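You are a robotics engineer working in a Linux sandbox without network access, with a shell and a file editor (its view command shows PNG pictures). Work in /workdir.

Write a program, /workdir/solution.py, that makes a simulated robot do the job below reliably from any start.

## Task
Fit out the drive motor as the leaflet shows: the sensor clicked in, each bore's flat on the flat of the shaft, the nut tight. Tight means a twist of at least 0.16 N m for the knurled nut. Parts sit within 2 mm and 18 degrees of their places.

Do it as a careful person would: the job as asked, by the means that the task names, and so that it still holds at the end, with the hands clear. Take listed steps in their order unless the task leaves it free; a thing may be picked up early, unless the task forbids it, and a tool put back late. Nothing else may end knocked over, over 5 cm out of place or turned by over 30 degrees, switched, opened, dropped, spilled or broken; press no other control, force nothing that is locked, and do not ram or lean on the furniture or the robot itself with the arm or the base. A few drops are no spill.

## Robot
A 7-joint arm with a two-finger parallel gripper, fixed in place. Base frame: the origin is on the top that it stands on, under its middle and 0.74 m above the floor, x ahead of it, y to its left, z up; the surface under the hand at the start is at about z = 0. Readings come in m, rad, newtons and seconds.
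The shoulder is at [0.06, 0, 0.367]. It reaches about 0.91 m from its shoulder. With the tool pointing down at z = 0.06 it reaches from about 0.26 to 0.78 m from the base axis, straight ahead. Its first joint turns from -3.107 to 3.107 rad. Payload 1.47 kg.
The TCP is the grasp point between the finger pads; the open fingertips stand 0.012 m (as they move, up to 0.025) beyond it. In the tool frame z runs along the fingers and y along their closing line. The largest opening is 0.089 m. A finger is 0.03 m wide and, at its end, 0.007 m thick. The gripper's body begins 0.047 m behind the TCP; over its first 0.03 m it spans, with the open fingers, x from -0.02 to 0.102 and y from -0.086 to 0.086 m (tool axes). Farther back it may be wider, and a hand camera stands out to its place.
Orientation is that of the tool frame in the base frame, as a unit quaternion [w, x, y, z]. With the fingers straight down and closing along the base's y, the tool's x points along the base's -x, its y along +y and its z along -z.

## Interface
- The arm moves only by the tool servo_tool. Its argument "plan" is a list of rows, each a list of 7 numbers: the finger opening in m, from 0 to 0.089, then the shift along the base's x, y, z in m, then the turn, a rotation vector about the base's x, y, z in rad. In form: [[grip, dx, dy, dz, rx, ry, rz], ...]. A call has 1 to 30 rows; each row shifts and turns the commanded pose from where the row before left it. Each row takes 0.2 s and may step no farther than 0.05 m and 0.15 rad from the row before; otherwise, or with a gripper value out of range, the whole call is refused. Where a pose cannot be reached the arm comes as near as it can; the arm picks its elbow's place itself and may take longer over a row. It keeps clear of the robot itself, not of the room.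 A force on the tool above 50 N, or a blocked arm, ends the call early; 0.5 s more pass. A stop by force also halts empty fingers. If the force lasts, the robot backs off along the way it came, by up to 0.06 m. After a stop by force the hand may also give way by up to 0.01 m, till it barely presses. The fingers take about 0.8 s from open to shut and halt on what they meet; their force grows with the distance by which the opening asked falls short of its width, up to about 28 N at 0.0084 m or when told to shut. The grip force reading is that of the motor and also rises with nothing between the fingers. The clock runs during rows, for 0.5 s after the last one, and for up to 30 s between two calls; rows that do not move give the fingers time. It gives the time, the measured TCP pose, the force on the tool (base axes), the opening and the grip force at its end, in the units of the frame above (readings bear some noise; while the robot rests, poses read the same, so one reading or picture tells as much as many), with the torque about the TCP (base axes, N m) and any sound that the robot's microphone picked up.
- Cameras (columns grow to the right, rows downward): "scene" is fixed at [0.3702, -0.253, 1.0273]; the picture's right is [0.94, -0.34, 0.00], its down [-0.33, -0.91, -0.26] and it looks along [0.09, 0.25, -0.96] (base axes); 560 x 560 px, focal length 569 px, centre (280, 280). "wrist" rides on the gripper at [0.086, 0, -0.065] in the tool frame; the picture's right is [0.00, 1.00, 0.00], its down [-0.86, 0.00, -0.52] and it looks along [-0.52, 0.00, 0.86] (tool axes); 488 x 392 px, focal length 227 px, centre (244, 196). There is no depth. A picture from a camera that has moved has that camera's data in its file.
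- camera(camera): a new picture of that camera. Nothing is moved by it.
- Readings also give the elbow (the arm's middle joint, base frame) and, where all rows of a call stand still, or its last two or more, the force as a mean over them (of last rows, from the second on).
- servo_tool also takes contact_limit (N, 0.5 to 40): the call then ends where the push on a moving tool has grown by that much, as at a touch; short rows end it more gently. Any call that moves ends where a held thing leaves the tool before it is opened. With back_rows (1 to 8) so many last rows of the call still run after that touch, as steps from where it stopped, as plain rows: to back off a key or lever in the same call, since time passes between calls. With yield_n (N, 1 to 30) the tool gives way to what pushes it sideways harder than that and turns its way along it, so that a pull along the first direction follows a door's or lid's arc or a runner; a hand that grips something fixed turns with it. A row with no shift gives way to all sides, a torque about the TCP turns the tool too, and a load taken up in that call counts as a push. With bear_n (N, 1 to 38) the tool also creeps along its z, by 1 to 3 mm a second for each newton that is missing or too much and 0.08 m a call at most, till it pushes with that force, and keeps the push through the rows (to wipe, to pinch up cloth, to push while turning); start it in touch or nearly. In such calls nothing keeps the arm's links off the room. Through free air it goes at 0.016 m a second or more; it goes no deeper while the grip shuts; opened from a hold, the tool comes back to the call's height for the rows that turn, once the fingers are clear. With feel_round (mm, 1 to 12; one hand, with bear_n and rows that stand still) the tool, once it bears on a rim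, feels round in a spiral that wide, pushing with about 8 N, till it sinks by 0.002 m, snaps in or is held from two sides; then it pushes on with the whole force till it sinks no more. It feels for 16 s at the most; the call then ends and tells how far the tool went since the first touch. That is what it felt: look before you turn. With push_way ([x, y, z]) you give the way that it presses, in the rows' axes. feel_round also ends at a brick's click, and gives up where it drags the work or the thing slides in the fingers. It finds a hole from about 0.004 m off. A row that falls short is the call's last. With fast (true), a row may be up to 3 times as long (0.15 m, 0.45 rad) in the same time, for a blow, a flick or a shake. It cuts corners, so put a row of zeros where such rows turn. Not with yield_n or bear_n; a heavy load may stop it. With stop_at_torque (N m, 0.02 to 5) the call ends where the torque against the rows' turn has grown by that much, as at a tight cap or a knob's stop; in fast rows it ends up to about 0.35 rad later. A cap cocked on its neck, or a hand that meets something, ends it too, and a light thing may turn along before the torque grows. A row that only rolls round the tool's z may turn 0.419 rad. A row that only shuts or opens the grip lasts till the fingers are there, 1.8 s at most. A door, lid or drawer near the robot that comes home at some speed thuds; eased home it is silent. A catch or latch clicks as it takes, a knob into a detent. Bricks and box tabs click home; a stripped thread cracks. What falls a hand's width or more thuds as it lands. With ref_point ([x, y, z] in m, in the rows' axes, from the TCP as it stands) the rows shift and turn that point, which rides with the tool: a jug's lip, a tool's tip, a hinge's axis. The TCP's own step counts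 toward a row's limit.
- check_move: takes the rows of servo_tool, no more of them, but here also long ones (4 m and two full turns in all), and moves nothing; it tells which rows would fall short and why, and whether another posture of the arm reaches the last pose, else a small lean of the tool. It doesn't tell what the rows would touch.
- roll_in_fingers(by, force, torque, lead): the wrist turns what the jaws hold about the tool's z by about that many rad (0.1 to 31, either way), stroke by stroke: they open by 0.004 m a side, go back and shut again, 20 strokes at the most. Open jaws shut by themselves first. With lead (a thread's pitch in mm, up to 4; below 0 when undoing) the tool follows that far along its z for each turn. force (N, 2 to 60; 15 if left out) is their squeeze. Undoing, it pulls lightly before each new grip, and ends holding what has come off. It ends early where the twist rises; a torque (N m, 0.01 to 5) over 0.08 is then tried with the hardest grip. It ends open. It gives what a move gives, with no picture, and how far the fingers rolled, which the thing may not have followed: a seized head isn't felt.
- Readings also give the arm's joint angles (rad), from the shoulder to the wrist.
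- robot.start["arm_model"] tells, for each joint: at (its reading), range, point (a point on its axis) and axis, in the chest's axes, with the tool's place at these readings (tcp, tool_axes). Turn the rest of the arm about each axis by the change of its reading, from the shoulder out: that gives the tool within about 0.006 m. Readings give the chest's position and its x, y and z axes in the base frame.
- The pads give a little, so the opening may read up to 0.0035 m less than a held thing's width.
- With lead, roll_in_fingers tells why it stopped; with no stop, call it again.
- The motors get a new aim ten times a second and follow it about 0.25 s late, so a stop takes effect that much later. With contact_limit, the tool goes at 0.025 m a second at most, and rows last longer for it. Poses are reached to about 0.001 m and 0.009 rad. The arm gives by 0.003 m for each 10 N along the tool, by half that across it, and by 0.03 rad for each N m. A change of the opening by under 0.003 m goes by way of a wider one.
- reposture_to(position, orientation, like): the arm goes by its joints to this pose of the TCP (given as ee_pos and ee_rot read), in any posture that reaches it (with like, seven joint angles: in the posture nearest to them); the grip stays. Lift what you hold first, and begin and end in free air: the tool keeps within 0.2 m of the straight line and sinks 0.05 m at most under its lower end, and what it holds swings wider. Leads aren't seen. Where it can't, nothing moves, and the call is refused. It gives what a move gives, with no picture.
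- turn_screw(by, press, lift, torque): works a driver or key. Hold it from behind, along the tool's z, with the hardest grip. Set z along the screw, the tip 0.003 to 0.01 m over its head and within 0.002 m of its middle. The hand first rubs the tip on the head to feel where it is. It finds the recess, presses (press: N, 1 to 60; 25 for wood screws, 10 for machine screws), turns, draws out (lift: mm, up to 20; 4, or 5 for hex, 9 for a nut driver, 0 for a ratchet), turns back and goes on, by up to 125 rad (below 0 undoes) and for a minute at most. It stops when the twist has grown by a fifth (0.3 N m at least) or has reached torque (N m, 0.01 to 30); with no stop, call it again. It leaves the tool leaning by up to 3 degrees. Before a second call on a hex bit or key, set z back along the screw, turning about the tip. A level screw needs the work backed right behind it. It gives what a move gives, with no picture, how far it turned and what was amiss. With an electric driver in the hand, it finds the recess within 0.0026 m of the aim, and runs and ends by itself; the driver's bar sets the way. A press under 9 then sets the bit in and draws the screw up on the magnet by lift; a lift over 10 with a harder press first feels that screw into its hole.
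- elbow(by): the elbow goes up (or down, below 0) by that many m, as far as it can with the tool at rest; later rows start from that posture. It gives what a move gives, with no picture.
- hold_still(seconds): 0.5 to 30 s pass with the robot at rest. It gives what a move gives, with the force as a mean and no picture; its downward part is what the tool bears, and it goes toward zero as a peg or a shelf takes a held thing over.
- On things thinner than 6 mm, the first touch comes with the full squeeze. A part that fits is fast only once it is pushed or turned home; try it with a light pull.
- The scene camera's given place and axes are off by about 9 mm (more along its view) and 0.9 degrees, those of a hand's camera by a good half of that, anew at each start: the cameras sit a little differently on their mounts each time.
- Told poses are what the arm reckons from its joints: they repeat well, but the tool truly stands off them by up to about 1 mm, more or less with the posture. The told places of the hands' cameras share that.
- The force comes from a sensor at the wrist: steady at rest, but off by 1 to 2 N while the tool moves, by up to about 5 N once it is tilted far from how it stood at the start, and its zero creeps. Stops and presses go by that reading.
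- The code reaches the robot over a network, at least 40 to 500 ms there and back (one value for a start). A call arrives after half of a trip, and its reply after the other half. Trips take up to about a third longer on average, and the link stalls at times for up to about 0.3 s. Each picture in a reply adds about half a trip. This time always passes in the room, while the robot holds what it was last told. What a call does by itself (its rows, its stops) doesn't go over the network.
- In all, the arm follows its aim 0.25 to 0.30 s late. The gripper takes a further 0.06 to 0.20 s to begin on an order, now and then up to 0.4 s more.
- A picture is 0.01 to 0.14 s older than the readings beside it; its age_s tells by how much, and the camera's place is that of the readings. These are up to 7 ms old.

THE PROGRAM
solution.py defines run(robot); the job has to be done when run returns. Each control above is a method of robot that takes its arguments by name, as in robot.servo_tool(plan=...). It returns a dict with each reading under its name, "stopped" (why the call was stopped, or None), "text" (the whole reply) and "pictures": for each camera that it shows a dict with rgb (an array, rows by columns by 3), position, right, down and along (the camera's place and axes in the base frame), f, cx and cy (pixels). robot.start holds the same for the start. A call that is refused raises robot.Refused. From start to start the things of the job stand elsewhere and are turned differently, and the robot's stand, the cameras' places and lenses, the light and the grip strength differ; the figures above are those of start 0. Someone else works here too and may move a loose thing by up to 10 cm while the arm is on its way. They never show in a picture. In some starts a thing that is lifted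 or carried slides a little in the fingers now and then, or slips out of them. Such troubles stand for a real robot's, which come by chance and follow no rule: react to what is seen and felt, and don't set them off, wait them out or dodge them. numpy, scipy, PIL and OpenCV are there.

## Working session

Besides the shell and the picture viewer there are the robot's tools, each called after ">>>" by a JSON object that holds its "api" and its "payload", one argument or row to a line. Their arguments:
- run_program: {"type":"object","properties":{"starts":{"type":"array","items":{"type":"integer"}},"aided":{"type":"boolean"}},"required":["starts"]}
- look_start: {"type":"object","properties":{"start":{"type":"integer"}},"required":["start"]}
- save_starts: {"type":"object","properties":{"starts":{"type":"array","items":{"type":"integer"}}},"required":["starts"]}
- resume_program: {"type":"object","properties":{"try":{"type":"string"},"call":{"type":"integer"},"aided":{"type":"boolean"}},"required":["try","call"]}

Start 0 reads:
clock: 0.0
ee_pos: [0.3394, -0.2905, 0.3729]
ee_rot: [0.0, 0.0, 1.0, 0.0]
contact_force: [0.0, 0.0, 0.0]
ft_torque: [0.0, 0.0, 0.0]
grip_width: 0.0889
finger_force: 0.0
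joint angles: [-0.915, -0.25, 0.099, 2.168, 0.026, 1.223, 2.314]
elbow: [0.0509, 0.0201, 0.664]
chest position: [-0.0, -0.0001, 0.3669]
chest axes: [[1.0, 0.0, 0.0], [0.0, 1.0, 0.0], [0.0, 0.0, 1.0]]
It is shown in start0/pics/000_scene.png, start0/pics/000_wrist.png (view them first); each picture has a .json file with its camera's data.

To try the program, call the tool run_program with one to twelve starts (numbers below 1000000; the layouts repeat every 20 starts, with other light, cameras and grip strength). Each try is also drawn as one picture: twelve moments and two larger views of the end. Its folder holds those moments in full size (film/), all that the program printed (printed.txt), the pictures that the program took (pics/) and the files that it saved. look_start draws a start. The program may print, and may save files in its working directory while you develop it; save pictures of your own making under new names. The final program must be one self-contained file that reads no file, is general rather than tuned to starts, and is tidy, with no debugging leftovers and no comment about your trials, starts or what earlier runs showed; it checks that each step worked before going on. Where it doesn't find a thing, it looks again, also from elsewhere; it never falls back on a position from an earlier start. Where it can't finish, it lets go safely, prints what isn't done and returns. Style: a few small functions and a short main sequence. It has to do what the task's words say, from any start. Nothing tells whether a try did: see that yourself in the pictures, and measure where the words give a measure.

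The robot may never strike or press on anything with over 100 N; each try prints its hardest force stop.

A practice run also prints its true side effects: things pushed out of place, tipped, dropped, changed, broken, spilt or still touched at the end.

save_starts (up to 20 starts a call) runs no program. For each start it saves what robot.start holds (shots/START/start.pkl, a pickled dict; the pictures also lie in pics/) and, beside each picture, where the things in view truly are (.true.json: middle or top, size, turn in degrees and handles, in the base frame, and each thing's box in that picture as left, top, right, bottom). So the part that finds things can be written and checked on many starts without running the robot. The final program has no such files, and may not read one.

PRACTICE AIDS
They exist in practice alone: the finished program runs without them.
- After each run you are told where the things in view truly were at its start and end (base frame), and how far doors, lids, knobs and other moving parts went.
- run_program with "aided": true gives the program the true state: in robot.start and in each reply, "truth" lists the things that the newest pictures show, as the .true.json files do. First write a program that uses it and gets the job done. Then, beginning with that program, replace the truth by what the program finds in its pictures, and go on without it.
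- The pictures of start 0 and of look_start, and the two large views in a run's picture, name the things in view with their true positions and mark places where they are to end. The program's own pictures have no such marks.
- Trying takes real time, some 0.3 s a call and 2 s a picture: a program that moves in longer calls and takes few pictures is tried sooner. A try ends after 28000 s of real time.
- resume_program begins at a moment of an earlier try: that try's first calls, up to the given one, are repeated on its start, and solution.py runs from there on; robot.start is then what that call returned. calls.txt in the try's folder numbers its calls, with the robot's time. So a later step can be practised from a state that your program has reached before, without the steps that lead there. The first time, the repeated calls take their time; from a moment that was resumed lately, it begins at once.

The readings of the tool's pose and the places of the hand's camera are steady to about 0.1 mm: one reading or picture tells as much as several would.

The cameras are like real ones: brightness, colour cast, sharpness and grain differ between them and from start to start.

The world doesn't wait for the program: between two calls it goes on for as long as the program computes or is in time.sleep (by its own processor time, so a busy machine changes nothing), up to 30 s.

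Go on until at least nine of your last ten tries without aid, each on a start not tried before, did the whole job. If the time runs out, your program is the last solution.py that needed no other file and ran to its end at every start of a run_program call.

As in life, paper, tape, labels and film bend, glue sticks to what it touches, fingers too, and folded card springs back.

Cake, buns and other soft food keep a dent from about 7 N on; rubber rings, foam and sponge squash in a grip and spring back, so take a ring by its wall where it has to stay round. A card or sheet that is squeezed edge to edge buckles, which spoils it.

```bash
cd /workdir; ls -laR . | head -50; cat start0/pics/*.json; nproc; free -g; python3 -c "import numpy, scipy, cv2, PIL; print(numpy.__version__, scipy.__version__, cv2.__version__, PIL.__version__)"
```

```text
.:
total 16
drwxr-xr-x  4 agent agent 4096 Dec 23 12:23 .
drwxr-xr-x 22 root  root  4096 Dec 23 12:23 ..
drwxr-xr-x  2 agent agent 4096 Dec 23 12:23 pics
drwxr-xr-x  3 agent agent 4096 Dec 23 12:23 start0

./pics:
total 8
drwxr-xr-x 2 agent agent 4096 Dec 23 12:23 .
drwxr-xr-x 4 agent agent 4096 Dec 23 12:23 ..

./start0:
total 12
drwxr-xr-x 3 agent agent 4096 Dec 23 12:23 .
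drwxr-xr-x 4 agent agent 4096 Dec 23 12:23 ..
drwxr-xr-x 2 agent agent 4096 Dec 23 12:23 pics

./start0/pics:
total 752
drwxr-xr-x 2 agent agent   4096 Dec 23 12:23 .
drwxr-xr-x 3 agent agent   4096 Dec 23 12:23 ..
-rw-r--r-- 1 agent agent    198 Jan  1  1970 000_scene.json
-rw-r--r-- 1 agent agent 447749 Jan  1  1970 000_scene.png
-rw-r--r-- 1 agent agent    195 Jan  1  1970 000_wrist.json
-rw-r--r-- 1 agent agent 300541 Jan  1  1970 000_wrist.png
{"position": [0.3702, -0.253, 1.0273], "right": [0.9411, -0.3382, 0.0], "down": [-0.3263, -0.9078, -0.2633], "along": [0.0891, 0.2478, -0.9647], "f": 568.6, "cx": 280.0, "cy": 280.0, "age_s": 0.036}{"position": [0.2536, -0.2898, 0.4379], "right": [0.0002, 1.0, 0.0013], "down": [0.8559, -0.0008, 0.5172], "along": [0.5172, 0.001, -0.8559], "f": 226.9, "cx": 244.0, "cy": 196.0, "age_s": 0.028}2
               total        used        free      shared  buff/cache   available
Mem:               3           0           3           0           0           3
Swap:              0           0           0
2.3.5 1.16.1 4.12.0 12.3.0
```

View /workdir/start0/pics/000_scene.png

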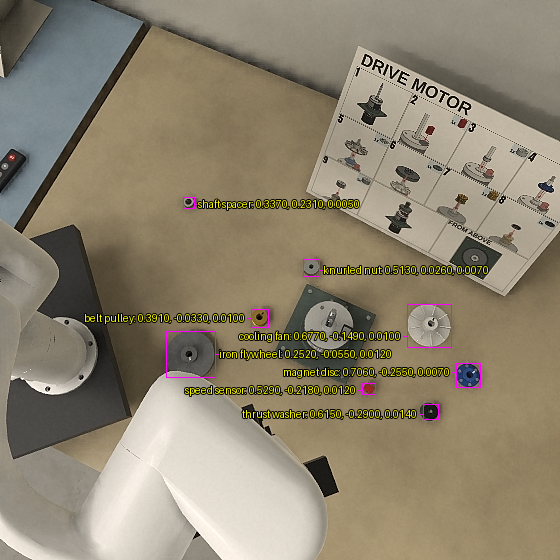

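View /workdir/start0/pics/000_wrist.png

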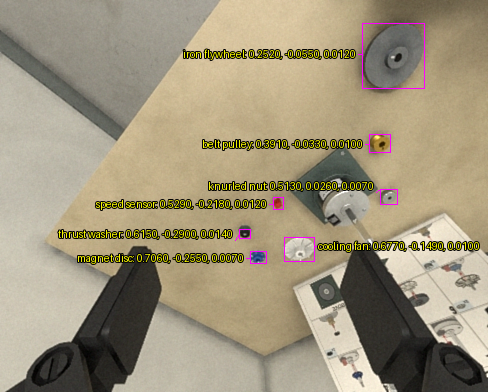

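>>> {"api": "save_starts", "payload": {
  "starts": [0,1,2,3,4,5,6,7,8,9,10,11,12,13,14,15,16,17,18,19]
}}

```text
shots/0: start.pkl, pics/000_scene.true.json, pics/000_wrist.true.json
shots/1: start.pkl, pics/000_scene.true.json, pics/000_wrist.true.json
shots/2: start.pkl, pics/000_scene.true.json, pics/000_wrist.true.json
shots/3: start.pkl, pics/000_scene.true.json, pics/000_wrist.true.json
shots/4: start.pkl, pics/000_scene.true.json, pics/000_wrist.true.json
shots/5: start.pkl, pics/000_scene.true.json, pics/000_wrist.true.json
shots/6: start.pkl, pics/000_scene.true.json, pics/000_wrist.true.json
shots/7: start.pkl, pics/000_scene.true.json, pics/000_wrist.true.json
shots/8: start.pkl, pics/000_scene.true.json, pics/000_wrist.true.json
shots/9: start.pkl, pics/000_scene.true.json, pics/000_wrist.true.json
shots/10: start.pkl, pics/000_scene.true.json, pics/000_wrist.true.json
shots/11: start.pkl, pics/000_scene.true.json, pics/000_wrist.true.json
shots/12: start.pkl, pics/000_scene.true.json, pics/000_wrist.true.json
shots/13: start.pkl, pics/000_scene.true.json, pics/000_wrist.true.json
shots/14: start.pkl, pics/000_scene.true.json, pics/000_wrist.true.json
shots/15: start.pkl, pics/000_scene.true.json, pics/000_wrist.true.json
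shots/16: start.pkl, pics/000_scene.true.json, pics/000_wrist.true.json
shots/17: start.pkl, pics/000_scene.true.json, pics/000_wrist.true.json
shots/18: start.pkl, pics/000_scene.true.json, pics/000_wrist.true.json
shots/19: start.pkl, pics/000_scene.true.json, pics/000_wrist.true.json
```

```bash
cd /workdir; ls shots shots/0 shots/0/pics; cat shots/0/pics/*scene*.true.json; python3 -c "
import pickle
d=pickle.load(open('shots/0/start.pkl','rb'))
for k,v in d.items():
    if k!='pictures': print(k, v)
"
```

```text
shots:
0
1
10
11
12
13
14
15
16
17
18
19
2
3
4
5
6
7
8
9

shots/0:
pics
start.pkl

shots/0/pics:
000_scene.json
000_scene.png
000_scene.true.json
000_wrist.json
000_wrist.png
000_wrist.true.json
{"time_s": 0.0, "things": [{"name": "shaft spacer", "centre": [0.337, 0.231, 0.005], "size": [0.02, 0.02, 0.01], "yaw": 177.0, "tilt": 0, "foot_top_z": [0.0, 0.01], "box": [183, 197, 194, 208]}, {"name": "magnet disc", "centre": [0.706, -0.255, 0.007], "size": [0.042, 0.042, 0.013], "yaw": 103.0, "tilt": 0, "foot_top_z": [0.0, 0.013], "box": [456, 363, 480, 387]}, {"name": "cooling fan", "centre": [0.677, -0.149, 0.01], "size": [0.077, 0.078, 0.02], "yaw": 131.0, "tilt": 0, "foot_top_z": [0.0, 0.02], "box": [407, 304, 451, 347]}, {"name": "iron flywheel", "centre": [0.252, -0.055, 0.012], "size": [0.087, 0.088, 0.024], "yaw": -4.0, "tilt": 0, "foot_top_z": [0.0, 0.024], "box": [166, 331, 215, 377]}, {"name": "belt pulley", "centre": [0.391, -0.033, 0.01], "size": [0.028, 0.028, 0.02], "yaw": 117.0, "tilt": 0, "foot_top_z": [0.0, 0.02], "box": [251, 309, 268, 327]}, {"name": "thrust washer", "centre": [0.615, -0.29, 0.014], "size": [0.026, 0.026, 0.004], "yaw": -45.0, "tilt": 0, "foot_top_z": [0.012, 0.016], "box": [423, 404, 438, 419]}, {"name": "speed sensor", "centre":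 [0.529, -0.218, 0.012], "size": [0.012, 0.016, 0.023], "yaw": 37.0, "tilt": 0, "foot_top_z": [0.0, 0.023], "box": [362, 383, 375, 394]}, {"name": "knurled nut", "centre": [0.513, 0.026, 0.007], "size": [0.03, 0.03, 0.014], "yaw": -84.0, "tilt": 0, "foot_top_z": [0.0, 0.014], "box": [303, 259, 319, 276]}]}stopped None
text clock: 0.0
ee_pos: [0.3394, -0.2905, 0.3729]
ee_rot: [0.0, 0.0, 1.0, 0.0]
contact_force: [0.0, 0.0, 0.0]
ft_torque: [0.0, 0.0, 0.0]
grip_width: 0.0889
finger_force: 0.0
joint angles: [-0.915, -0.25, 0.099, 2.168, 0.026, 1.223, 2.314]
elbow: [0.0509, 0.0201, 0.664]
chest position: [-0.0, -0.0001, 0.3669]
chest axes: [[1.0, 0.0, 0.0], [0.0, 1.0, 0.0], [0.0, 0.0, 1.0]]
clock 0.0
ee_pos [0.3394, -0.2905, 0.3729]
ee_rot [0.0, 0.0, 1.0, 0.0]
contact_force [0.0, 0.0, 0.0]
ft_torque [0.0, 0.0, 0.0]
grip_width 0.0889
finger_force 0.0
joint angles [-0.915, -0.25, 0.099, 2.168, 0.026, 1.223, 2.314]
elbow [0.0509, 0.0201, 0.664]
chest position [-0.0, -0.0001, 0.3669]
chest axes [[1.0, 0.0, 0.0], [0.0, 1.0, 0.0], [0.0, 0.0, 1.0]]
arm_model {'at': [-0.91385, -0.25011, 0.09861, 2.16805, 0.02583, 1.22295, 2.31466], 'range': [[-3.05433, 3.05433], [-2.02458, 2.05949], [-3.05433, 3.05433], [-0.05236, 3.15905], [-3.05433, 3.05433], [-1.65806, 3.10669], [-3.05433, 3.05433]], 'point': [[0.06, 0.0, 0.0], [0.06, 0.0, 0.0], [0.0157, 0.0574, 0.2839], [0.0507, 0.0205, 0.2969], [0.2881, -0.2346, 0.2528], [0.2881, -0.2346, 0.2528], [0.3395, -0.2905, 0.1558]], 'axis': [[0.0, 0.0, 1.0], [0.7919, 0.6107, 0.0], [-0.1511, 0.1959, 0.9689], [0.7298, 0.6833, -0.0244], [0.6364, -0.6918, -0.3412], [0.736, 0.677, 0.0], [-0.0003, 0.0002, -1.0]], 'slides': [False, False, False, False, False, False, False], 'tcp': [0.3395, -0.2904, 0.006], 'tool_axes': [[-1.0, 0.0001, 0.0003], [0.0001, 1.0, 0.0002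], [-0.0003, 0.0002, -1.0]]}
```

```bash
cd /workdir; python3 -c "
from PIL import Image
for k in range(0,20,6):
    W=Image.new('RGB',(560*3,560*2))
    for i in range(6):
        if k+i<20: W.paste(Image.open(f'shots/{k+i}/pics/000_scene.png'),((i%3)*560,(i//3)*560))
    W.save(f'/tmp/m{k}.png')
import json
for s in range(20):
    d=json.load(open(f'shots/{s}/pics/000_scene.true.json'))
    print(s, json.load(open(f'shots/{s}/pics/000_scene.json'))['position'])
    for t in d['things']: print('   ',t['name'],t['centre'],t['size'],t['yaw'],t['foot_top_z'], {k:v for k,v in t.items() if k not in ('name','centre','size','yaw','foot_top_z','box','tilt')})
"
```

```text
0 [0.3702, -0.253, 1.0273]
    shaft spacer [0.337, 0.231, 0.005] [0.02, 0.02, 0.01] 177.0 [0.0, 0.01] {}
    magnet disc [0.706, -0.255, 0.007] [0.042, 0.042, 0.013] 103.0 [0.0, 0.013] {}
    cooling fan [0.677, -0.149, 0.01] [0.077, 0.078, 0.02] 131.0 [0.0, 0.02] {}
    iron flywheel [0.252, -0.055, 0.012] [0.087, 0.088, 0.024] -4.0 [0.0, 0.024] {}
    belt pulley [0.391, -0.033, 0.01] [0.028, 0.028, 0.02] 117.0 [0.0, 0.02] {}
    thrust washer [0.615, -0.29, 0.014] [0.026, 0.026, 0.004] -45.0 [0.012, 0.016] {}
    speed sensor [0.529, -0.218, 0.012] [0.012, 0.016, 0.023] 37.0 [0.0, 0.023] {}
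    knurled nut [0.513, 0.026, 0.007] [0.03, 0.03, 0.014] -84.0 [0.0, 0.014] {}
1 [0.1993, -0.1824, 1.053]
    shaft spacer [0.316, 0.187, 0.005] [0.02, 0.02, 0.01] -177.0 [0.0, 0.01] {}
    magnet disc [0.714, -0.26, 0.007] [0.042, 0.042, 0.013] -168.0 [0.0, 0.013] {}
    cooling fan [0.379, -0.229, 0.01] [0.077, 0.078, 0.02] 64.0 [0.0, 0.02] {}
    iron flywheel [0.333, 0.076, 0.012] [0.087, 0.088, 0.024] 16.0 [0.0, 0.024] {}
    belt pulley [0.588, -0.124, 0.01] [0.028, 0.028, 0.02] -98.0 [0.0, 0.02] {}
    thrust washer [0.58, -0.255, 0.014] [0.026, 0.026, 0.004] -45.0 [0.012, 0.016] {}
    speed sensor [0.548, 0.029, 0.012] [0.012, 0.016, 0.023] 37.0 [0.0, 0.023] {}
    knurled nut [0.653, -0.045, 0.007] [0.03, 0.03, 0.014] -41.0 [0.0, 0.014] {}
2 [-0.2516, -0.2291, 0.8377]
    shaft spacer [0.342, -0.328, 0.005] [0.02, 0.02, 0.01] -87.0 [0.0, 0.01] {}
    magnet disc [0.47, -0.074, 0.007] [0.042, 0.042, 0.013] 10.0 [0.0, 0.013] {}
    cooling fan [0.689, -0.369, 0.01] [0.077, 0.078, 0.02] 12.0 [0.0, 0.02] {}
    iron flywheel [0.27, -0.254, 0.012] [0.087, 0.088, 0.024] 20.0 [0.0, 0.024] {}
    belt pulley [0.258, -0.103, 0.01] [0.028, 0.028, 0.02] -17.0 [0.0, 0.02] {}
    thrust washer [0.509, -0.325, 0.014] [0.026, 0.026, 0.004] -45.0 [0.012, 0.016] {}
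    speed sensor [0.362, -0.288, 0.012] [0.012, 0.016, 0.023] -151.0 [0.0, 0.023] {}
    knurled nut [0.211, -0.002, 0.007] [0.03, 0.03, 0.014] -31.0 [0.0, 0.014] {}
    motor leaflet [0.537, 0.069, 0.133] [0.42, 0.193, 0.265] -43.0 [0.0, 0.265] {}
3 [0.0961, -0.5035, 1.0302]
    shaft spacer [0.195, -0.103, 0.005] [0.02, 0.02, 0.01] -77.0 [0.0, 0.01] {}
    magnet disc [0.392, -0.575, 0.007] [0.042, 0.042, 0.013] 106.0 [0.0, 0.013] {}
    cooling fan [0.42, -0.268, 0.01] [0.077, 0.078, 0.02] -172.0 [0.0, 0.02] {}
    iron flywheel [0.145, -0.317, 0.012] [0.087, 0.088, 0.024] -103.0 [0.0, 0.024] {}
    belt pulley [0.388, -0.104, 0.01] [0.028, 0.028, 0.02] 124.0 [0.0, 0.02] {}
    thrust washer [0.23, -0.54, 0.014] [0.026, 0.026, 0.004] -90.0 [0.012, 0.016] {}
    speed sensor [0.309, -0.186, 0.012] [0.012, 0.016, 0.023] -60.0 [0.0, 0.023] {}
    knurled nut [0.212, -0.204, 0.007] [0.03, 0.03, 0.014] -69.0 [0.0, 0.014] {}
4 [0.6312, -0.5989, 0.746]
    shaft spacer [0.595, -0.111, 0.005] [0.02, 0.02, 0.01] -158.0 [0.0, 0.01] {}
    magnet disc [0.587, 0.025, 0.007] [0.042, 0.042, 0.013] -48.0 [0.0, 0.013] {}
    cooling fan [0.657, -0.157, 0.01] [0.077, 0.078, 0.02] -139.0 [0.0, 0.02] {}
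    iron flywheel [0.23, 0.01, 0.012] [0.087, 0.088, 0.024] -24.0 [0.0, 0.024] {}
    belt pulley [0.255, 0.216, 0.01] [0.028, 0.028, 0.02] 160.0 [0.0, 0.02] {}
    thrust washer [0.58, -0.255, 0.014] [0.026, 0.026, 0.004] -45.0 [0.012, 0.016] {}
    speed sensor [0.575, -0.032, 0.012] [0.012, 0.016, 0.023] -58.0 [0.0, 0.023] {}
    knurled nut [0.384, 0.038, 0.007] [0.03, 0.03, 0.014] -90.0 [0.0, 0.014] {}
    motor leaflet [0.643, 0.205, 0.133] [0.42, 0.193, 0.265] -42.0 [0.0, 0.265] {}
5 [0.2895, -0.0412, 0.9745]
    shaft spacer [0.112, 0.477, 0.005] [0.02, 0.02, 0.01] -30.0 [0.0, 0.01] {}
    magnet disc [0.487, 0.128, 0.007] [0.042, 0.042, 0.013] -143.0 [0.0, 0.013] {}
    cooling fan [0.494, 0.422, 0.01] [0.077, 0.078, 0.02] -172.0 [0.0, 0.02] {}
    iron flywheel [0.153, 0.286, 0.012] [0.087, 0.088, 0.024] 24.0 [0.0, 0.024] {}
    belt pulley [0.255, 0.423, 0.01] [0.028, 0.028, 0.02] 74.0 [0.0, 0.02] {}
    thrust washer [0.64, 0.23, 0.014] [0.026, 0.026, 0.004] 0.0 [0.012, 0.016] {}
    speed sensor [0.522, 0.266, 0.012] [0.012, 0.016, 0.023] -102.0 [0.0, 0.023] {}
    knurled nut [0.404, 0.133, 0.007] [0.03, 0.03, 0.014] 101.0 [0.0, 0.014] {}
    motor leaflet [0.377, 0.597, 0.133] [0.42, 0.193, 0.265] 3.0 [0.0, 0.265] {}
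6 [0.4768, -0.736, 0.7711]
    shaft spacer [0.427, 0.08, 0.005] [0.02, 0.02, 0.01] -110.0 [0.0, 0.01] {}
    magnet disc [0.522, -0.363, 0.007] [0.042, 0.042, 0.013] -147.0 [0.0, 0.013] {}
    cooling fan [0.628, -0.209, 0.01] [0.077, 0.078, 0.02] -3.0 [0.0, 0.02] {}
    iron flywheel [0.304, -0.239, 0.012] [0.087, 0.088, 0.024] -7.0 [0.0, 0.024] {}
    belt pulley [0.244, 0.147, 0.01] [0.028, 0.028, 0.02] -56.0 [0.0, 0.02] {}
    thrust washer [0.58, -0.325, 0.014] [0.026, 0.026, 0.004] -45.0 [0.012, 0.016] {}
    speed sensor [0.479, -0.273, 0.012] [0.012, 0.016, 0.023] -13.0 [0.0, 0.023] {}
    knurled nut [0.471, 0.057, 0.007] [0.03, 0.03, 0.014] 39.0 [0.0, 0.014] {}
    motor leaflet [0.585, 0.144, 0.133] [0.42, 0.193, 0.265] -41.0 [0.0, 0.265] {}
7 [0.7295, 0.293, 0.9558]
    shaft spacer [0.27, 0.331, 0.005] [0.02, 0.02, 0.01] -105.0 [0.0, 0.01] {}
    magnet disc [0.618, 0.291, 0.007] [0.042, 0.042, 0.013] -99.0 [0.0, 0.013] {}
    cooling fan [0.406, 0.469, 0.01] [0.077, 0.078, 0.02] 175.0 [0.0, 0.02] {}
    iron flywheel [0.291, 0.065, 0.012] [0.087, 0.088, 0.024] 77.0 [0.0, 0.024] {}
    belt pulley [0.442, 0.179, 0.01] [0.028, 0.028, 0.02] 103.0 [0.0, 0.02] {}
    thrust washer [0.573, 0.403, 0.014] [0.026, 0.026, 0.004] 45.0 [0.012, 0.016] {}
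    speed sensor [0.342, 0.402, 0.012] [0.012, 0.016, 0.023] 48.0 [0.0, 0.023] {}
    knurled nut [0.21, 0.231, 0.007] [0.03, 0.03, 0.014] 25.0 [0.0, 0.014] {}
8 [0.2922, -0.2151, 1.0588]
    shaft spacer [0.538, 0.098, 0.005] [0.02, 0.02, 0.01] 35.0 [0.0, 0.01] {}
    magnet disc [0.656, -0.373, 0.007] [0.042, 0.042, 0.013] -8.0 [0.0, 0.013] {}
    cooling fan [0.741, -0.139, 0.01] [0.077, 0.078, 0.02] 108.0 [0.0, 0.02] {}
    iron flywheel [0.352, 0.23, 0.012] [0.087, 0.088, 0.024] 166.0 [0.0, 0.024] {}
    belt pulley [0.367, -0.127, 0.01] [0.028, 0.028, 0.02] -155.0 [0.0, 0.02] {}
    thrust washer [0.615, -0.29, 0.014] [0.026, 0.026, 0.004] -45.0 [0.012, 0.016] {}
    speed sensor [0.39, 0.007, 0.012] [0.012, 0.016, 0.023] 70.0 [0.0, 0.023] {}
    knurled nut [0.317, 0.027, 0.007] [0.03, 0.03, 0.014] -25.0 [0.0, 0.014] {}
    motor leaflet [0.647, 0.196, 0.133] [0.42, 0.193, 0.265] -43.0 [0.0, 0.265] {}
9 [0.1308, -0.4182, 1.422]
    shaft spacer [0.254, -0.091, 0.005] [0.02, 0.02, 0.01] 27.0 [0.0, 0.01] {}
    magnet disc [0.497, -0.16, 0.007] [0.042, 0.042, 0.013] 153.0 [0.0, 0.013] {}
    cooling fan [0.718, -0.283, 0.01] [0.077, 0.078, 0.02] -179.0 [0.0, 0.02] {}
    iron flywheel [0.42, 0.13, 0.012] [0.087, 0.088, 0.024] 136.0 [0.0, 0.024] {}
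    belt pulley [0.274, 0.02, 0.01] [0.028, 0.028, 0.02] -154.0 [0.0, 0.02] {}
    thrust washer [0.544, -0.219, 0.014] [0.026, 0.026, 0.004] -45.0 [0.012, 0.016] {}
    speed sensor [0.326, 0.079, 0.012] [0.012, 0.016, 0.023] 121.0 [0.0, 0.023] {}
    knurled nut [0.319, -0.066, 0.007] [0.03, 0.03, 0.014] -160.0 [0.0, 0.014] {}
10 [0.2932, -0.3723, 1.0467]
    shaft spacer [0.435, -0.029, 0.005] [0.02, 0.02, 0.01] -6.0 [0.0, 0.01] {}
    magnet disc [0.67, -0.314, 0.007] [0.042, 0.042, 0.013] -112.0 [0.0, 0.013] {}
    cooling fan [0.514, -0.481, 0.01] [0.077, 0.078, 0.02] 77.0 [0.0, 0.02] {}
    iron flywheel [0.28, -0.02, 0.012] [0.087, 0.088, 0.024] -35.0 [0.0, 0.024] {}
    belt pulley [0.403, 0.033, 0.01] [0.028, 0.028, 0.02] -53.0 [0.0, 0.02] {}
    thrust washer [0.58, -0.396, 0.014] [0.026, 0.026, 0.004] -45.0 [0.012, 0.016] {}
    speed sensor [0.564, -0.304, 0.012] [0.012, 0.016, 0.023] 99.0 [0.0, 0.023] {}
    knurled nut [0.284, -0.148, 0.007] [0.03, 0.03, 0.014] -103.0 [0.0, 0.014] {}
    motor leaflet [0.618, 0.065, 0.133] [0.42, 0.193, 0.265] -50.0 [0.0, 0.265] {}
11 [0.5222, 0.4602, 1.0281]
    shaft spacer [0.321, 0.445, 0.005] [0.02, 0.02, 0.01] -150.0 [0.0, 0.01] {}
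    magnet disc [0.305, 0.653, 0.007] [0.042, 0.042, 0.013] 120.0 [0.0, 0.013] {}
    cooling fan [0.384, 0.372, 0.01] [0.077, 0.078, 0.02] 117.0 [0.0, 0.02] {}
    iron flywheel [0.16, 0.272, 0.012] [0.087, 0.088, 0.024] 75.0 [0.0, 0.024] {}
    belt pulley [0.025, 0.395, 0.01] [0.028, 0.028, 0.02] 19.0 [0.0, 0.02] {}
    thrust washer [0.361, 0.615, 0.014] [0.026, 0.026, 0.004] 45.0 [0.012, 0.016] {}
    speed sensor [0.255, 0.445, 0.012] [0.012, 0.016, 0.023] 81.0 [0.0, 0.023] {}
    knurled nut [0.023, 0.516, 0.007] [0.03, 0.03, 0.014] -178.0 [0.0, 0.014] {}
12 [0.3772, -0.4683, 1.0278]
    shaft spacer [0.373, 0.188, 0.005] [0.02, 0.02, 0.01] 146.0 [0.0, 0.01] {}
    magnet disc [0.67, -0.351, 0.007] [0.042, 0.042, 0.013] 120.0 [0.0, 0.013] {}
    cooling fan [0.699, -0.157, 0.01] [0.077, 0.078, 0.02] -65.0 [0.0, 0.02] {}
    iron flywheel [0.299, 0.258, 0.012] [0.087, 0.088, 0.024] 15.0 [0.0, 0.024] {}
    belt pulley [0.332, 0.114, 0.01] [0.028, 0.028, 0.02] -109.0 [0.0, 0.02] {}
    thrust washer [0.58, -0.255, 0.014] [0.026, 0.026, 0.004] -45.0 [0.012, 0.016] {}
    speed sensor [0.378, -0.216, 0.012] [0.012, 0.016, 0.023] 119.0 [0.0, 0.023] {}
    knurled nut [0.636, -0.081, 0.007] [0.03, 0.03, 0.014] 60.0 [0.0, 0.014] {}
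    motor leaflet [0.685, 0.145, 0.133] [0.42, 0.193, 0.265] -40.0 [0.0, 0.265] {}
13 [0.3475, -0.2131, 1.0224]
    shaft spacer [0.634, -0.148, 0.005] [0.02, 0.02, 0.01] -24.0 [0.0, 0.01] {}
    magnet disc [0.701, -0.308, 0.007] [0.042, 0.042, 0.013] 148.0 [0.0, 0.013] {}
    cooling fan [0.714, -0.115, 0.01] [0.077, 0.078, 0.02] -131.0 [0.0, 0.02] {}
    iron flywheel [0.407, 0.04, 0.012] [0.087, 0.088, 0.024] 140.0 [0.0, 0.024] {}
    belt pulley [0.346, -0.171, 0.01] [0.028, 0.028, 0.02] 79.0 [0.0, 0.02] {}
    thrust washer [0.615, -0.29, 0.014] [0.026, 0.026, 0.004] -45.0 [0.012, 0.016] {}
    speed sensor [0.527, -0.262, 0.012] [0.012, 0.016, 0.023] -173.0 [0.0, 0.023] {}
    knurled nut [0.311, 0.086, 0.007] [0.03, 0.03, 0.014] -96.0 [0.0, 0.014] {}
14 [0.055, 0.2463, 1.0401]
    shaft spacer [0.231, 0.662, 0.005] [0.02, 0.02, 0.01] -130.0 [0.0, 0.01] {}
    magnet disc [0.299, 0.169, 0.007] [0.042, 0.042, 0.013] 85.0 [0.0, 0.013] {}
    cooling fan [0.111, 0.349, 0.01] [0.077, 0.078, 0.02] -98.0 [0.0, 0.02] {}
    iron flywheel [0.388, 0.677, 0.012] [0.087, 0.088, 0.024] -17.0 [0.0, 0.024] {}
    belt pulley [0.389, 0.278, 0.01] [0.028, 0.028, 0.02] 95.0 [0.0, 0.02] {}
    thrust washer [0.23, 0.16, 0.014] [0.026, 0.026, 0.004] -90.0 [0.012, 0.016] {}
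    speed sensor [0.424, 0.456, 0.012] [0.012, 0.016, 0.023] 52.0 [0.0, 0.023] {}
    knurled nut [0.331, 0.521, 0.007] [0.03, 0.03, 0.014] 105.0 [0.0, 0.014] {}
    motor leaflet [0.605, 0.355, 0.133] [0.42, 0.193, 0.265] -90.0 [0.0, 0.265] {}
15 [0.3635, -0.2572, 0.9961]
    shaft spacer [0.365, 0.154, 0.005] [0.02, 0.02, 0.01] -141.0 [0.0, 0.01] {}
    magnet disc [0.494, -0.357, 0.007] [0.042, 0.042, 0.013] 146.0 [0.0, 0.013] {}
    cooling fan [0.684, -0.177, 0.01] [0.077, 0.078, 0.02] -114.0 [0.0, 0.02] {}
    iron flywheel [0.3, -0.189, 0.012] [0.087, 0.088, 0.024] -1.0 [0.0, 0.024] {}
    belt pulley [0.315, 0.008, 0.01] [0.028, 0.028, 0.02] 169.0 [0.0, 0.02] {}
    thrust washer [0.544, -0.29, 0.014] [0.026, 0.026, 0.004] -45.0 [0.012, 0.016] {}
    speed sensor [0.436, 0.069, 0.012] [0.012, 0.016, 0.023] -110.0 [0.0, 0.023] {}
    knurled nut [0.505, 0.001, 0.007] [0.03, 0.03, 0.014] 118.0 [0.0, 0.014] {}
    motor leaflet [0.656, 0.143, 0.133] [0.42, 0.193, 0.265] -44.0 [0.0, 0.265] {}
16 [0.0002, -0.368, 1.3302]
    shaft spacer [0.21, 0.199, 0.005] [0.02, 0.02, 0.01] -166.0 [0.0, 0.01] {}
    magnet disc [0.462, -0.175, 0.007] [0.042, 0.042, 0.013] -39.0 [0.0, 0.013] {}
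    cooling fan [0.556, 0.021, 0.01] [0.077, 0.078, 0.02] 170.0 [0.0, 0.02] {}
    iron flywheel [0.336, 0.168, 0.012] [0.087, 0.088, 0.024] 89.0 [0.0, 0.024] {}
    belt pulley [0.48, 0.133, 0.01] [0.028, 0.028, 0.02] 2.0 [0.0, 0.02] {}
    thrust washer [0.544, -0.219, 0.014] [0.026, 0.026, 0.004] -45.0 [0.012, 0.016] {}
    speed sensor [0.436, -0.315, 0.012] [0.012, 0.016, 0.023] 32.0 [0.0, 0.023] {}
    knurled nut [0.312, 0.022, 0.007] [0.03, 0.03, 0.014] 57.0 [0.0, 0.014] {}
    motor leaflet [0.644, 0.185, 0.133] [0.42, 0.193, 0.265] -46.0 [0.0, 0.265] {}
17 [0.1907, -0.5366, 0.9687]
    shaft spacer [0.293, -0.194, 0.005] [0.02, 0.02, 0.01] 60.0 [0.0, 0.01] {}
    magnet disc [0.492, -0.314, 0.007] [0.042, 0.042, 0.013] 0.0 [0.0, 0.013] {}
    cooling fan [0.598, -0.43, 0.01] [0.077, 0.078, 0.02] 56.0 [0.0, 0.02] {}
    iron flywheel [0.398, 0.026, 0.012] [0.087, 0.088, 0.024] 42.0 [0.0, 0.024] {}
    belt pulley [0.406, -0.363, 0.01] [0.028, 0.028, 0.02] -130.0 [0.0, 0.02] {}
    thrust washer [0.544, -0.361, 0.014] [0.026, 0.026, 0.004] -45.0 [0.012, 0.016] {}
    speed sensor [0.635, -0.291, 0.012] [0.012, 0.016, 0.023] -168.0 [0.0, 0.023] {}
    knurled nut [0.322, -0.128, 0.007] [0.03, 0.03, 0.014] 119.0 [0.0, 0.014] {}
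    motor leaflet [0.662, 0.019, 0.133] [0.42, 0.193, 0.265] -48.0 [0.0, 0.265] {}
18 [0.4127, -0.77, 0.7534]
    shaft spacer [0.604, -0.154, 0.005] [0.02, 0.02, 0.01] -85.0 [0.0, 0.01] {}
    magnet disc [0.548, 0.01, 0.007] [0.042, 0.042, 0.013] 82.0 [0.0, 0.013] {}
    cooling fan [0.73, -0.173, 0.01] [0.077, 0.078, 0.02] 122.0 [0.0, 0.02] {}
    iron flywheel [0.251, 0.073, 0.012] [0.087, 0.088, 0.024] 29.0 [0.0, 0.024] {}
    belt pulley [0.309, 0.19, 0.01] [0.028, 0.028, 0.02] 9.0 [0.0, 0.02] {}
    thrust washer [0.544, -0.29, 0.014] [0.026, 0.026, 0.004] -45.0 [0.012, 0.016] {}
    speed sensor [0.375, 0.004, 0.012] [0.012, 0.016, 0.023] 170.0 [0.0, 0.023] {}
    knurled nut [0.292, -0.019, 0.007] [0.03, 0.03, 0.014] 150.0 [0.0, 0.014] {}
    motor leaflet [0.598, 0.194, 0.133] [0.42, 0.193, 0.265] -46.0 [0.0, 0.265] {}
19 [-0.1278, 0.0749, 0.7007]
    shaft spacer [0.386, 0.038, 0.005] [0.02, 0.02, 0.01] 111.0 [0.0, 0.01] {}
    magnet disc [0.689, -0.323, 0.007] [0.042, 0.042, 0.013] -99.0 [0.0, 0.013] {}
    cooling fan [0.608, -0.09, 0.01] [0.077, 0.078, 0.02] -144.0 [0.0, 0.02] {}
    iron flywheel [0.26, 0.018, 0.012] [0.087, 0.088, 0.024] -55.0 [0.0, 0.024] {}
    belt pulley [0.317, 0.102, 0.01] [0.028, 0.028, 0.02] -158.0 [0.0, 0.02] {}
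    thrust washer [0.58, -0.255, 0.014] [0.026, 0.026, 0.004] -45.0 [0.012, 0.016] {}
    speed sensor [0.58, -0.199, 0.012] [0.012, 0.016, 0.023] 62.0 [0.0, 0.023] {}
    knurled nut [0.329, -0.162, 0.007] [0.03, 0.03, 0.014] 70.0 [0.0, 0.014] {}
    motor leaflet [0.727, 0.077, 0.133] [0.42, 0.193, 0.265] -48.0 [0.0, 0.265] {}
```

View /tmp/m0.png

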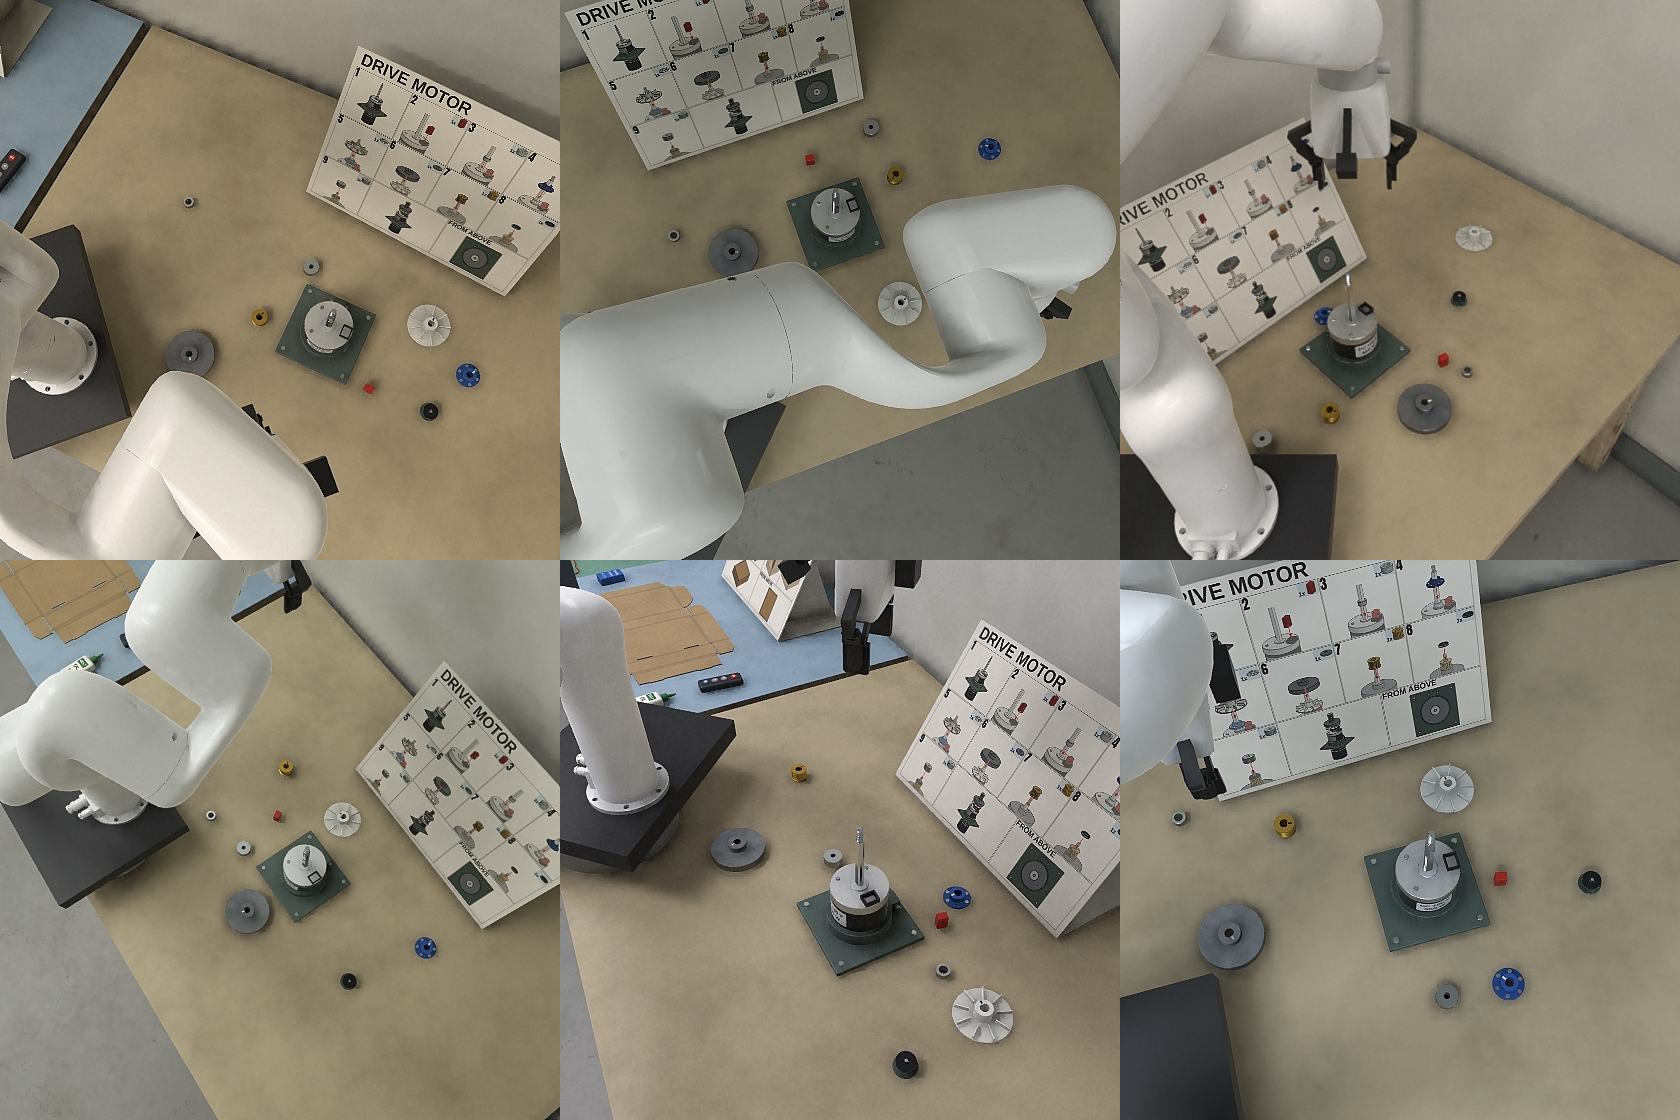

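View /tmp/m6.png

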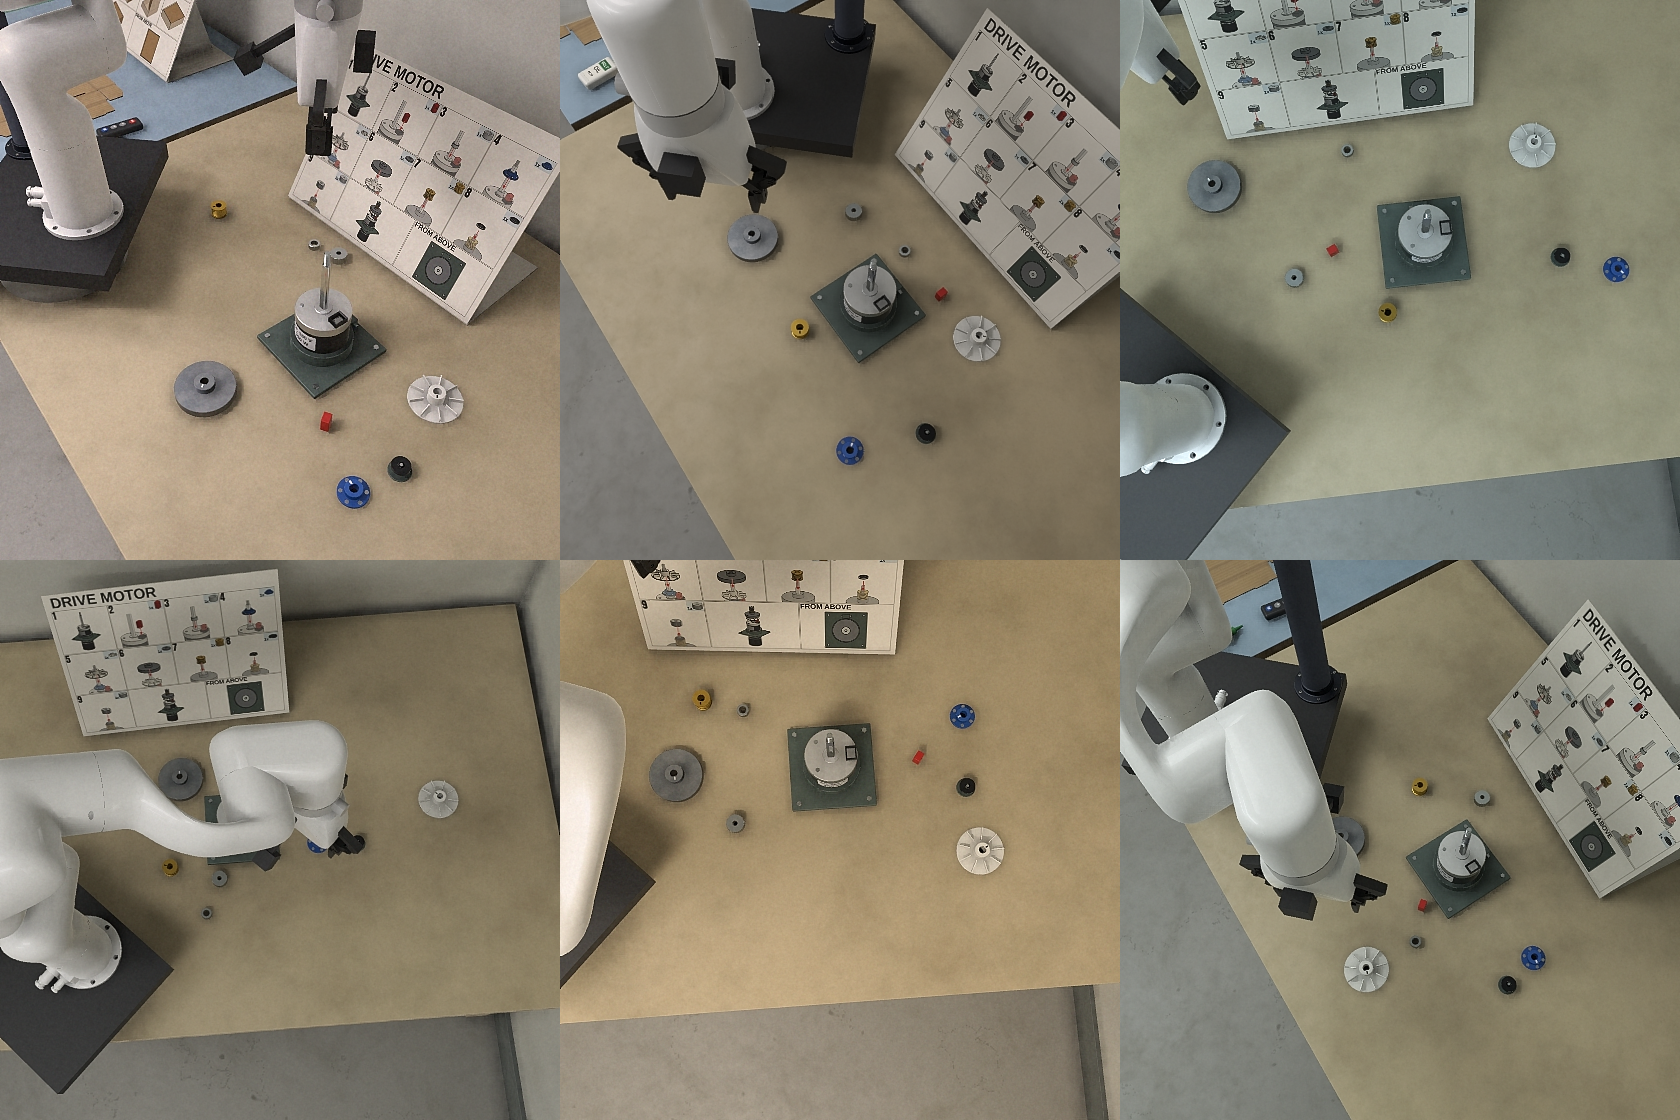

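View /tmp/m12.png

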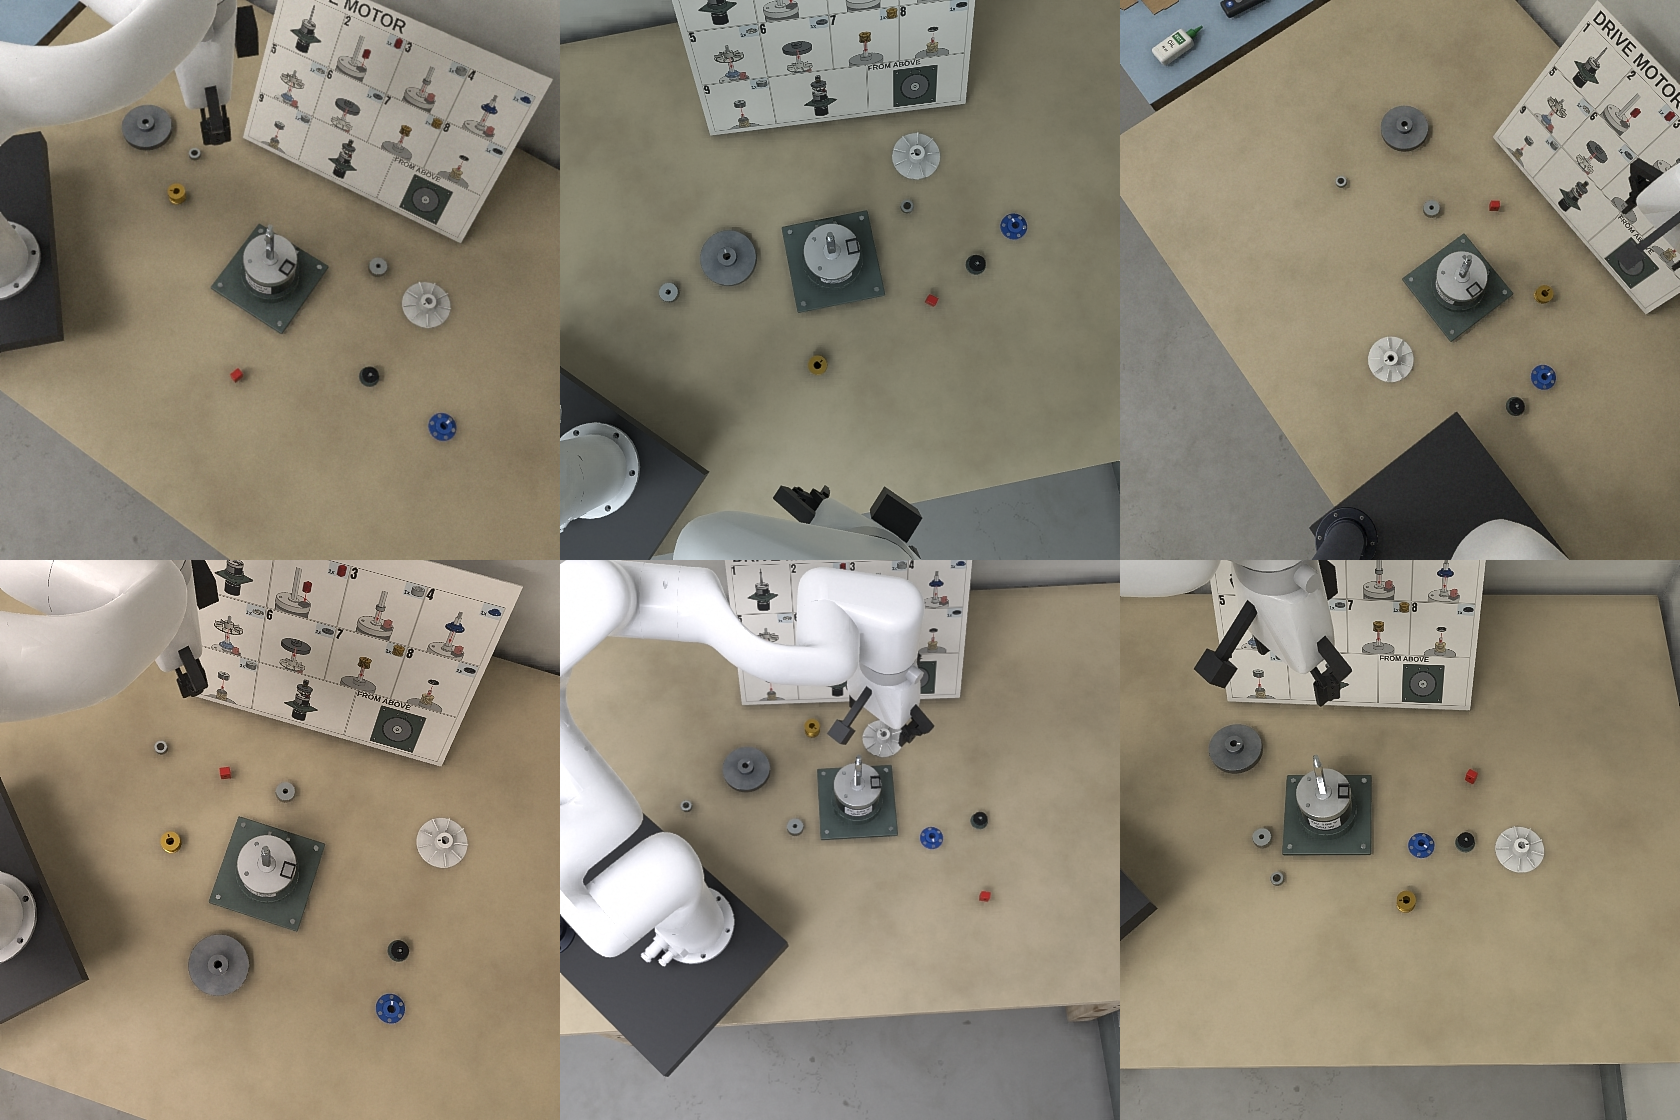

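```bash
cd /workdir; python3 -c "
import pickle
for s in range(20):
    d=pickle.load(open(f'shots/{s}/start.pkl','rb'))
    print(s, d['ee_pos'], d['ee_rot'], d['joint angles'], d['chest position'], d['pictures']['wrist']['f'], d['pictures']['scene']['f'], d['pictures']['wrist']['rgb'].shape)
"
```

```text
0 [0.3394, -0.2905, 0.3729] [0.0, 0.0, 1.0, 0.0] [-0.915, -0.25, 0.099, 2.168, 0.026, 1.223, 2.314] [-0.0, -0.0001, 0.3669] 226.9 568.6 (392, 488, 3)
1 [0.3714, -0.2939, 0.3532] [-0.001, 0.0, 1.0, 0.001] [-0.873, -0.154, 0.11, 2.129, 0.017, 1.166, 2.372] [0.0001, 0.0002, 0.3669] 226.9 604.9 (392, 488, 3)
2 [0.4374, -0.1516, 0.3388] [0.0, 0.0, 1.0, 0.0] [-0.916, -0.248, 0.494, 2.234, 0.129, 1.129, 2.651] [-0.0, -0.0, 0.3671] 226.9 589.2 (392, 488, 3)
3 [0.4615, 0.0355, 0.3665] [0.0, 0.0, 1.0, 0.0] [1.552, -0.801, -1.105, 2.133, -0.7, 1.471, -2.452] [-0.0, 0.0001, 0.367] 226.9 521.9 (392, 488, 3)
4 [0.4225, 0.084, 0.3616] [0.0, 0.0, 1.0, 0.0] [1.513, -0.775, -0.986, 2.246, -0.632, 1.424, -2.346] [-0.0, -0.0001, 0.367] 226.9 626.7 (392, 488, 3)
5 [0.2055, 0.3762, 0.3259] [-0.001, 0.0, 1.0, -0.001] [1.072, -0.216, 0.122, 2.272, 0.031, 1.086, -1.965] [0.0, -0.0, 0.367] 226.9 735.1 (392, 488, 3)
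6 [0.4381, -0.0312, 0.3193] [0.0, 0.0, 1.0, 0.0] [-0.717, -0.354, 0.583, 2.36, 0.216, 1.091, 2.876] [0.0, -0.0001, 0.367] 226.9 638.0 (392, 488, 3)
7 [0.4065, 0.0982, 0.3724] [0.0, 0.0, 1.0, 0.0] [1.21, -0.581, -0.757, 2.281, -0.398, 1.326, -2.499] [-0.0002, 0.0, 0.3668] 226.9 596.2 (392, 488, 3)
8 [0.3989, 0.2341, 0.3451] [0.0, 0.0, 1.0, 0.0] [0.777, -0.204, -0.161, 2.203, -0.037, 1.141, -2.506] [-0.0001, 0.0001, 0.367] 226.9 649.5 (392, 488, 3)
9 [0.4165, -0.2021, 0.3673] [0.0, -0.001, 1.0, -0.001] [-0.927, -0.243, 0.375, 2.159, 0.093, 1.21, 2.546] [0.0, -0.0, 0.367] 226.9 769.3 (392, 488, 3)
10 [0.4483, 0.1152, 0.332] [0.0, 0.001, 1.0, 0.0] [1.642, -0.637, -1.14, 2.218, -0.599, 1.281, -2.354] [-0.0001, -0.0, 0.3672] 226.9 632.0 (392, 488, 3)
11 [0.3462, 0.3208, 0.3264] [0.0, 0.0, 1.0, 0.0] [0.717, -0.127, 0.12, 2.183, 0.017, 1.086, -2.314] [-0.0, -0.0001, 0.3669] 226.9 590.4 (392, 488, 3)
12 [0.4045, 0.0122, 0.394] [0.001, 0.0, 1.0, 0.0] [1.33, -0.902, -0.88, 2.234, -0.651, 1.581, -2.466] [-0.0001, -0.0002, 0.3669] 226.9 680.1 (392, 488, 3)
13 [0.2428, -0.3092, 0.387] [0.0, 0.0, 1.0, 0.0] [-1.138, -0.407, 0.086, 2.264, 0.035, 1.283, 2.072] [-0.0, -0.0002, 0.3669] 226.9 653.7 (392, 488, 3)
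14 [0.4751, 0.2437, 0.2853] [0.0, 0.0, 1.0, 0.0] [0.185, 0.087, 0.354, 2.068, -0.037, 0.991, -2.585] [-0.0001, 0.0, 0.367] 226.9 609.7 (392, 488, 3)
15 [0.4277, 0.13, 0.3046] [0.001, -0.001, 1.0, -0.001] [1.309, -0.394, -0.892, 2.347, -0.349, 1.075, -2.515] [0.0001, 0.0002, 0.367] 226.9 657.7 (392, 488, 3)
16 [0.4614, -0.0411, 0.2887] [0.0, 0.001, 1.0, -0.001] [1.459, 1.028, -1.892, 2.26, 0.958, 1.449, 2.288] [0.0001, -0.0, 0.3669] 226.9 769.3 (392, 488, 3)
17 [0.4368, -0.1541, 0.3672] [0.001, 0.0, 1.0, -0.001] [-0.915, -0.265, 0.475, 2.169, 0.129, 1.211, 2.642] [-0.0, -0.0, 0.3669] 226.9 656.8 (392, 488, 3)
18 [0.4665, 0.0223, 0.3324] [0.0, 0.0, 1.0, 0.0] [1.447, -0.67, -1.157, 2.208, -0.632, 1.302, -2.564] [-0.0001, 0.0001, 0.3671] 226.9 612.8 (392, 488, 3)
19 [0.4616, -0.0249, 0.2875] [0.0, 0.0, 1.0, 0.0] [1.307, -0.607, -1.225, 2.311, -0.628, 1.148, -2.702] [-0.0001, -0.0, 0.367] 226.9 758.7 (392, 488, 3)
```

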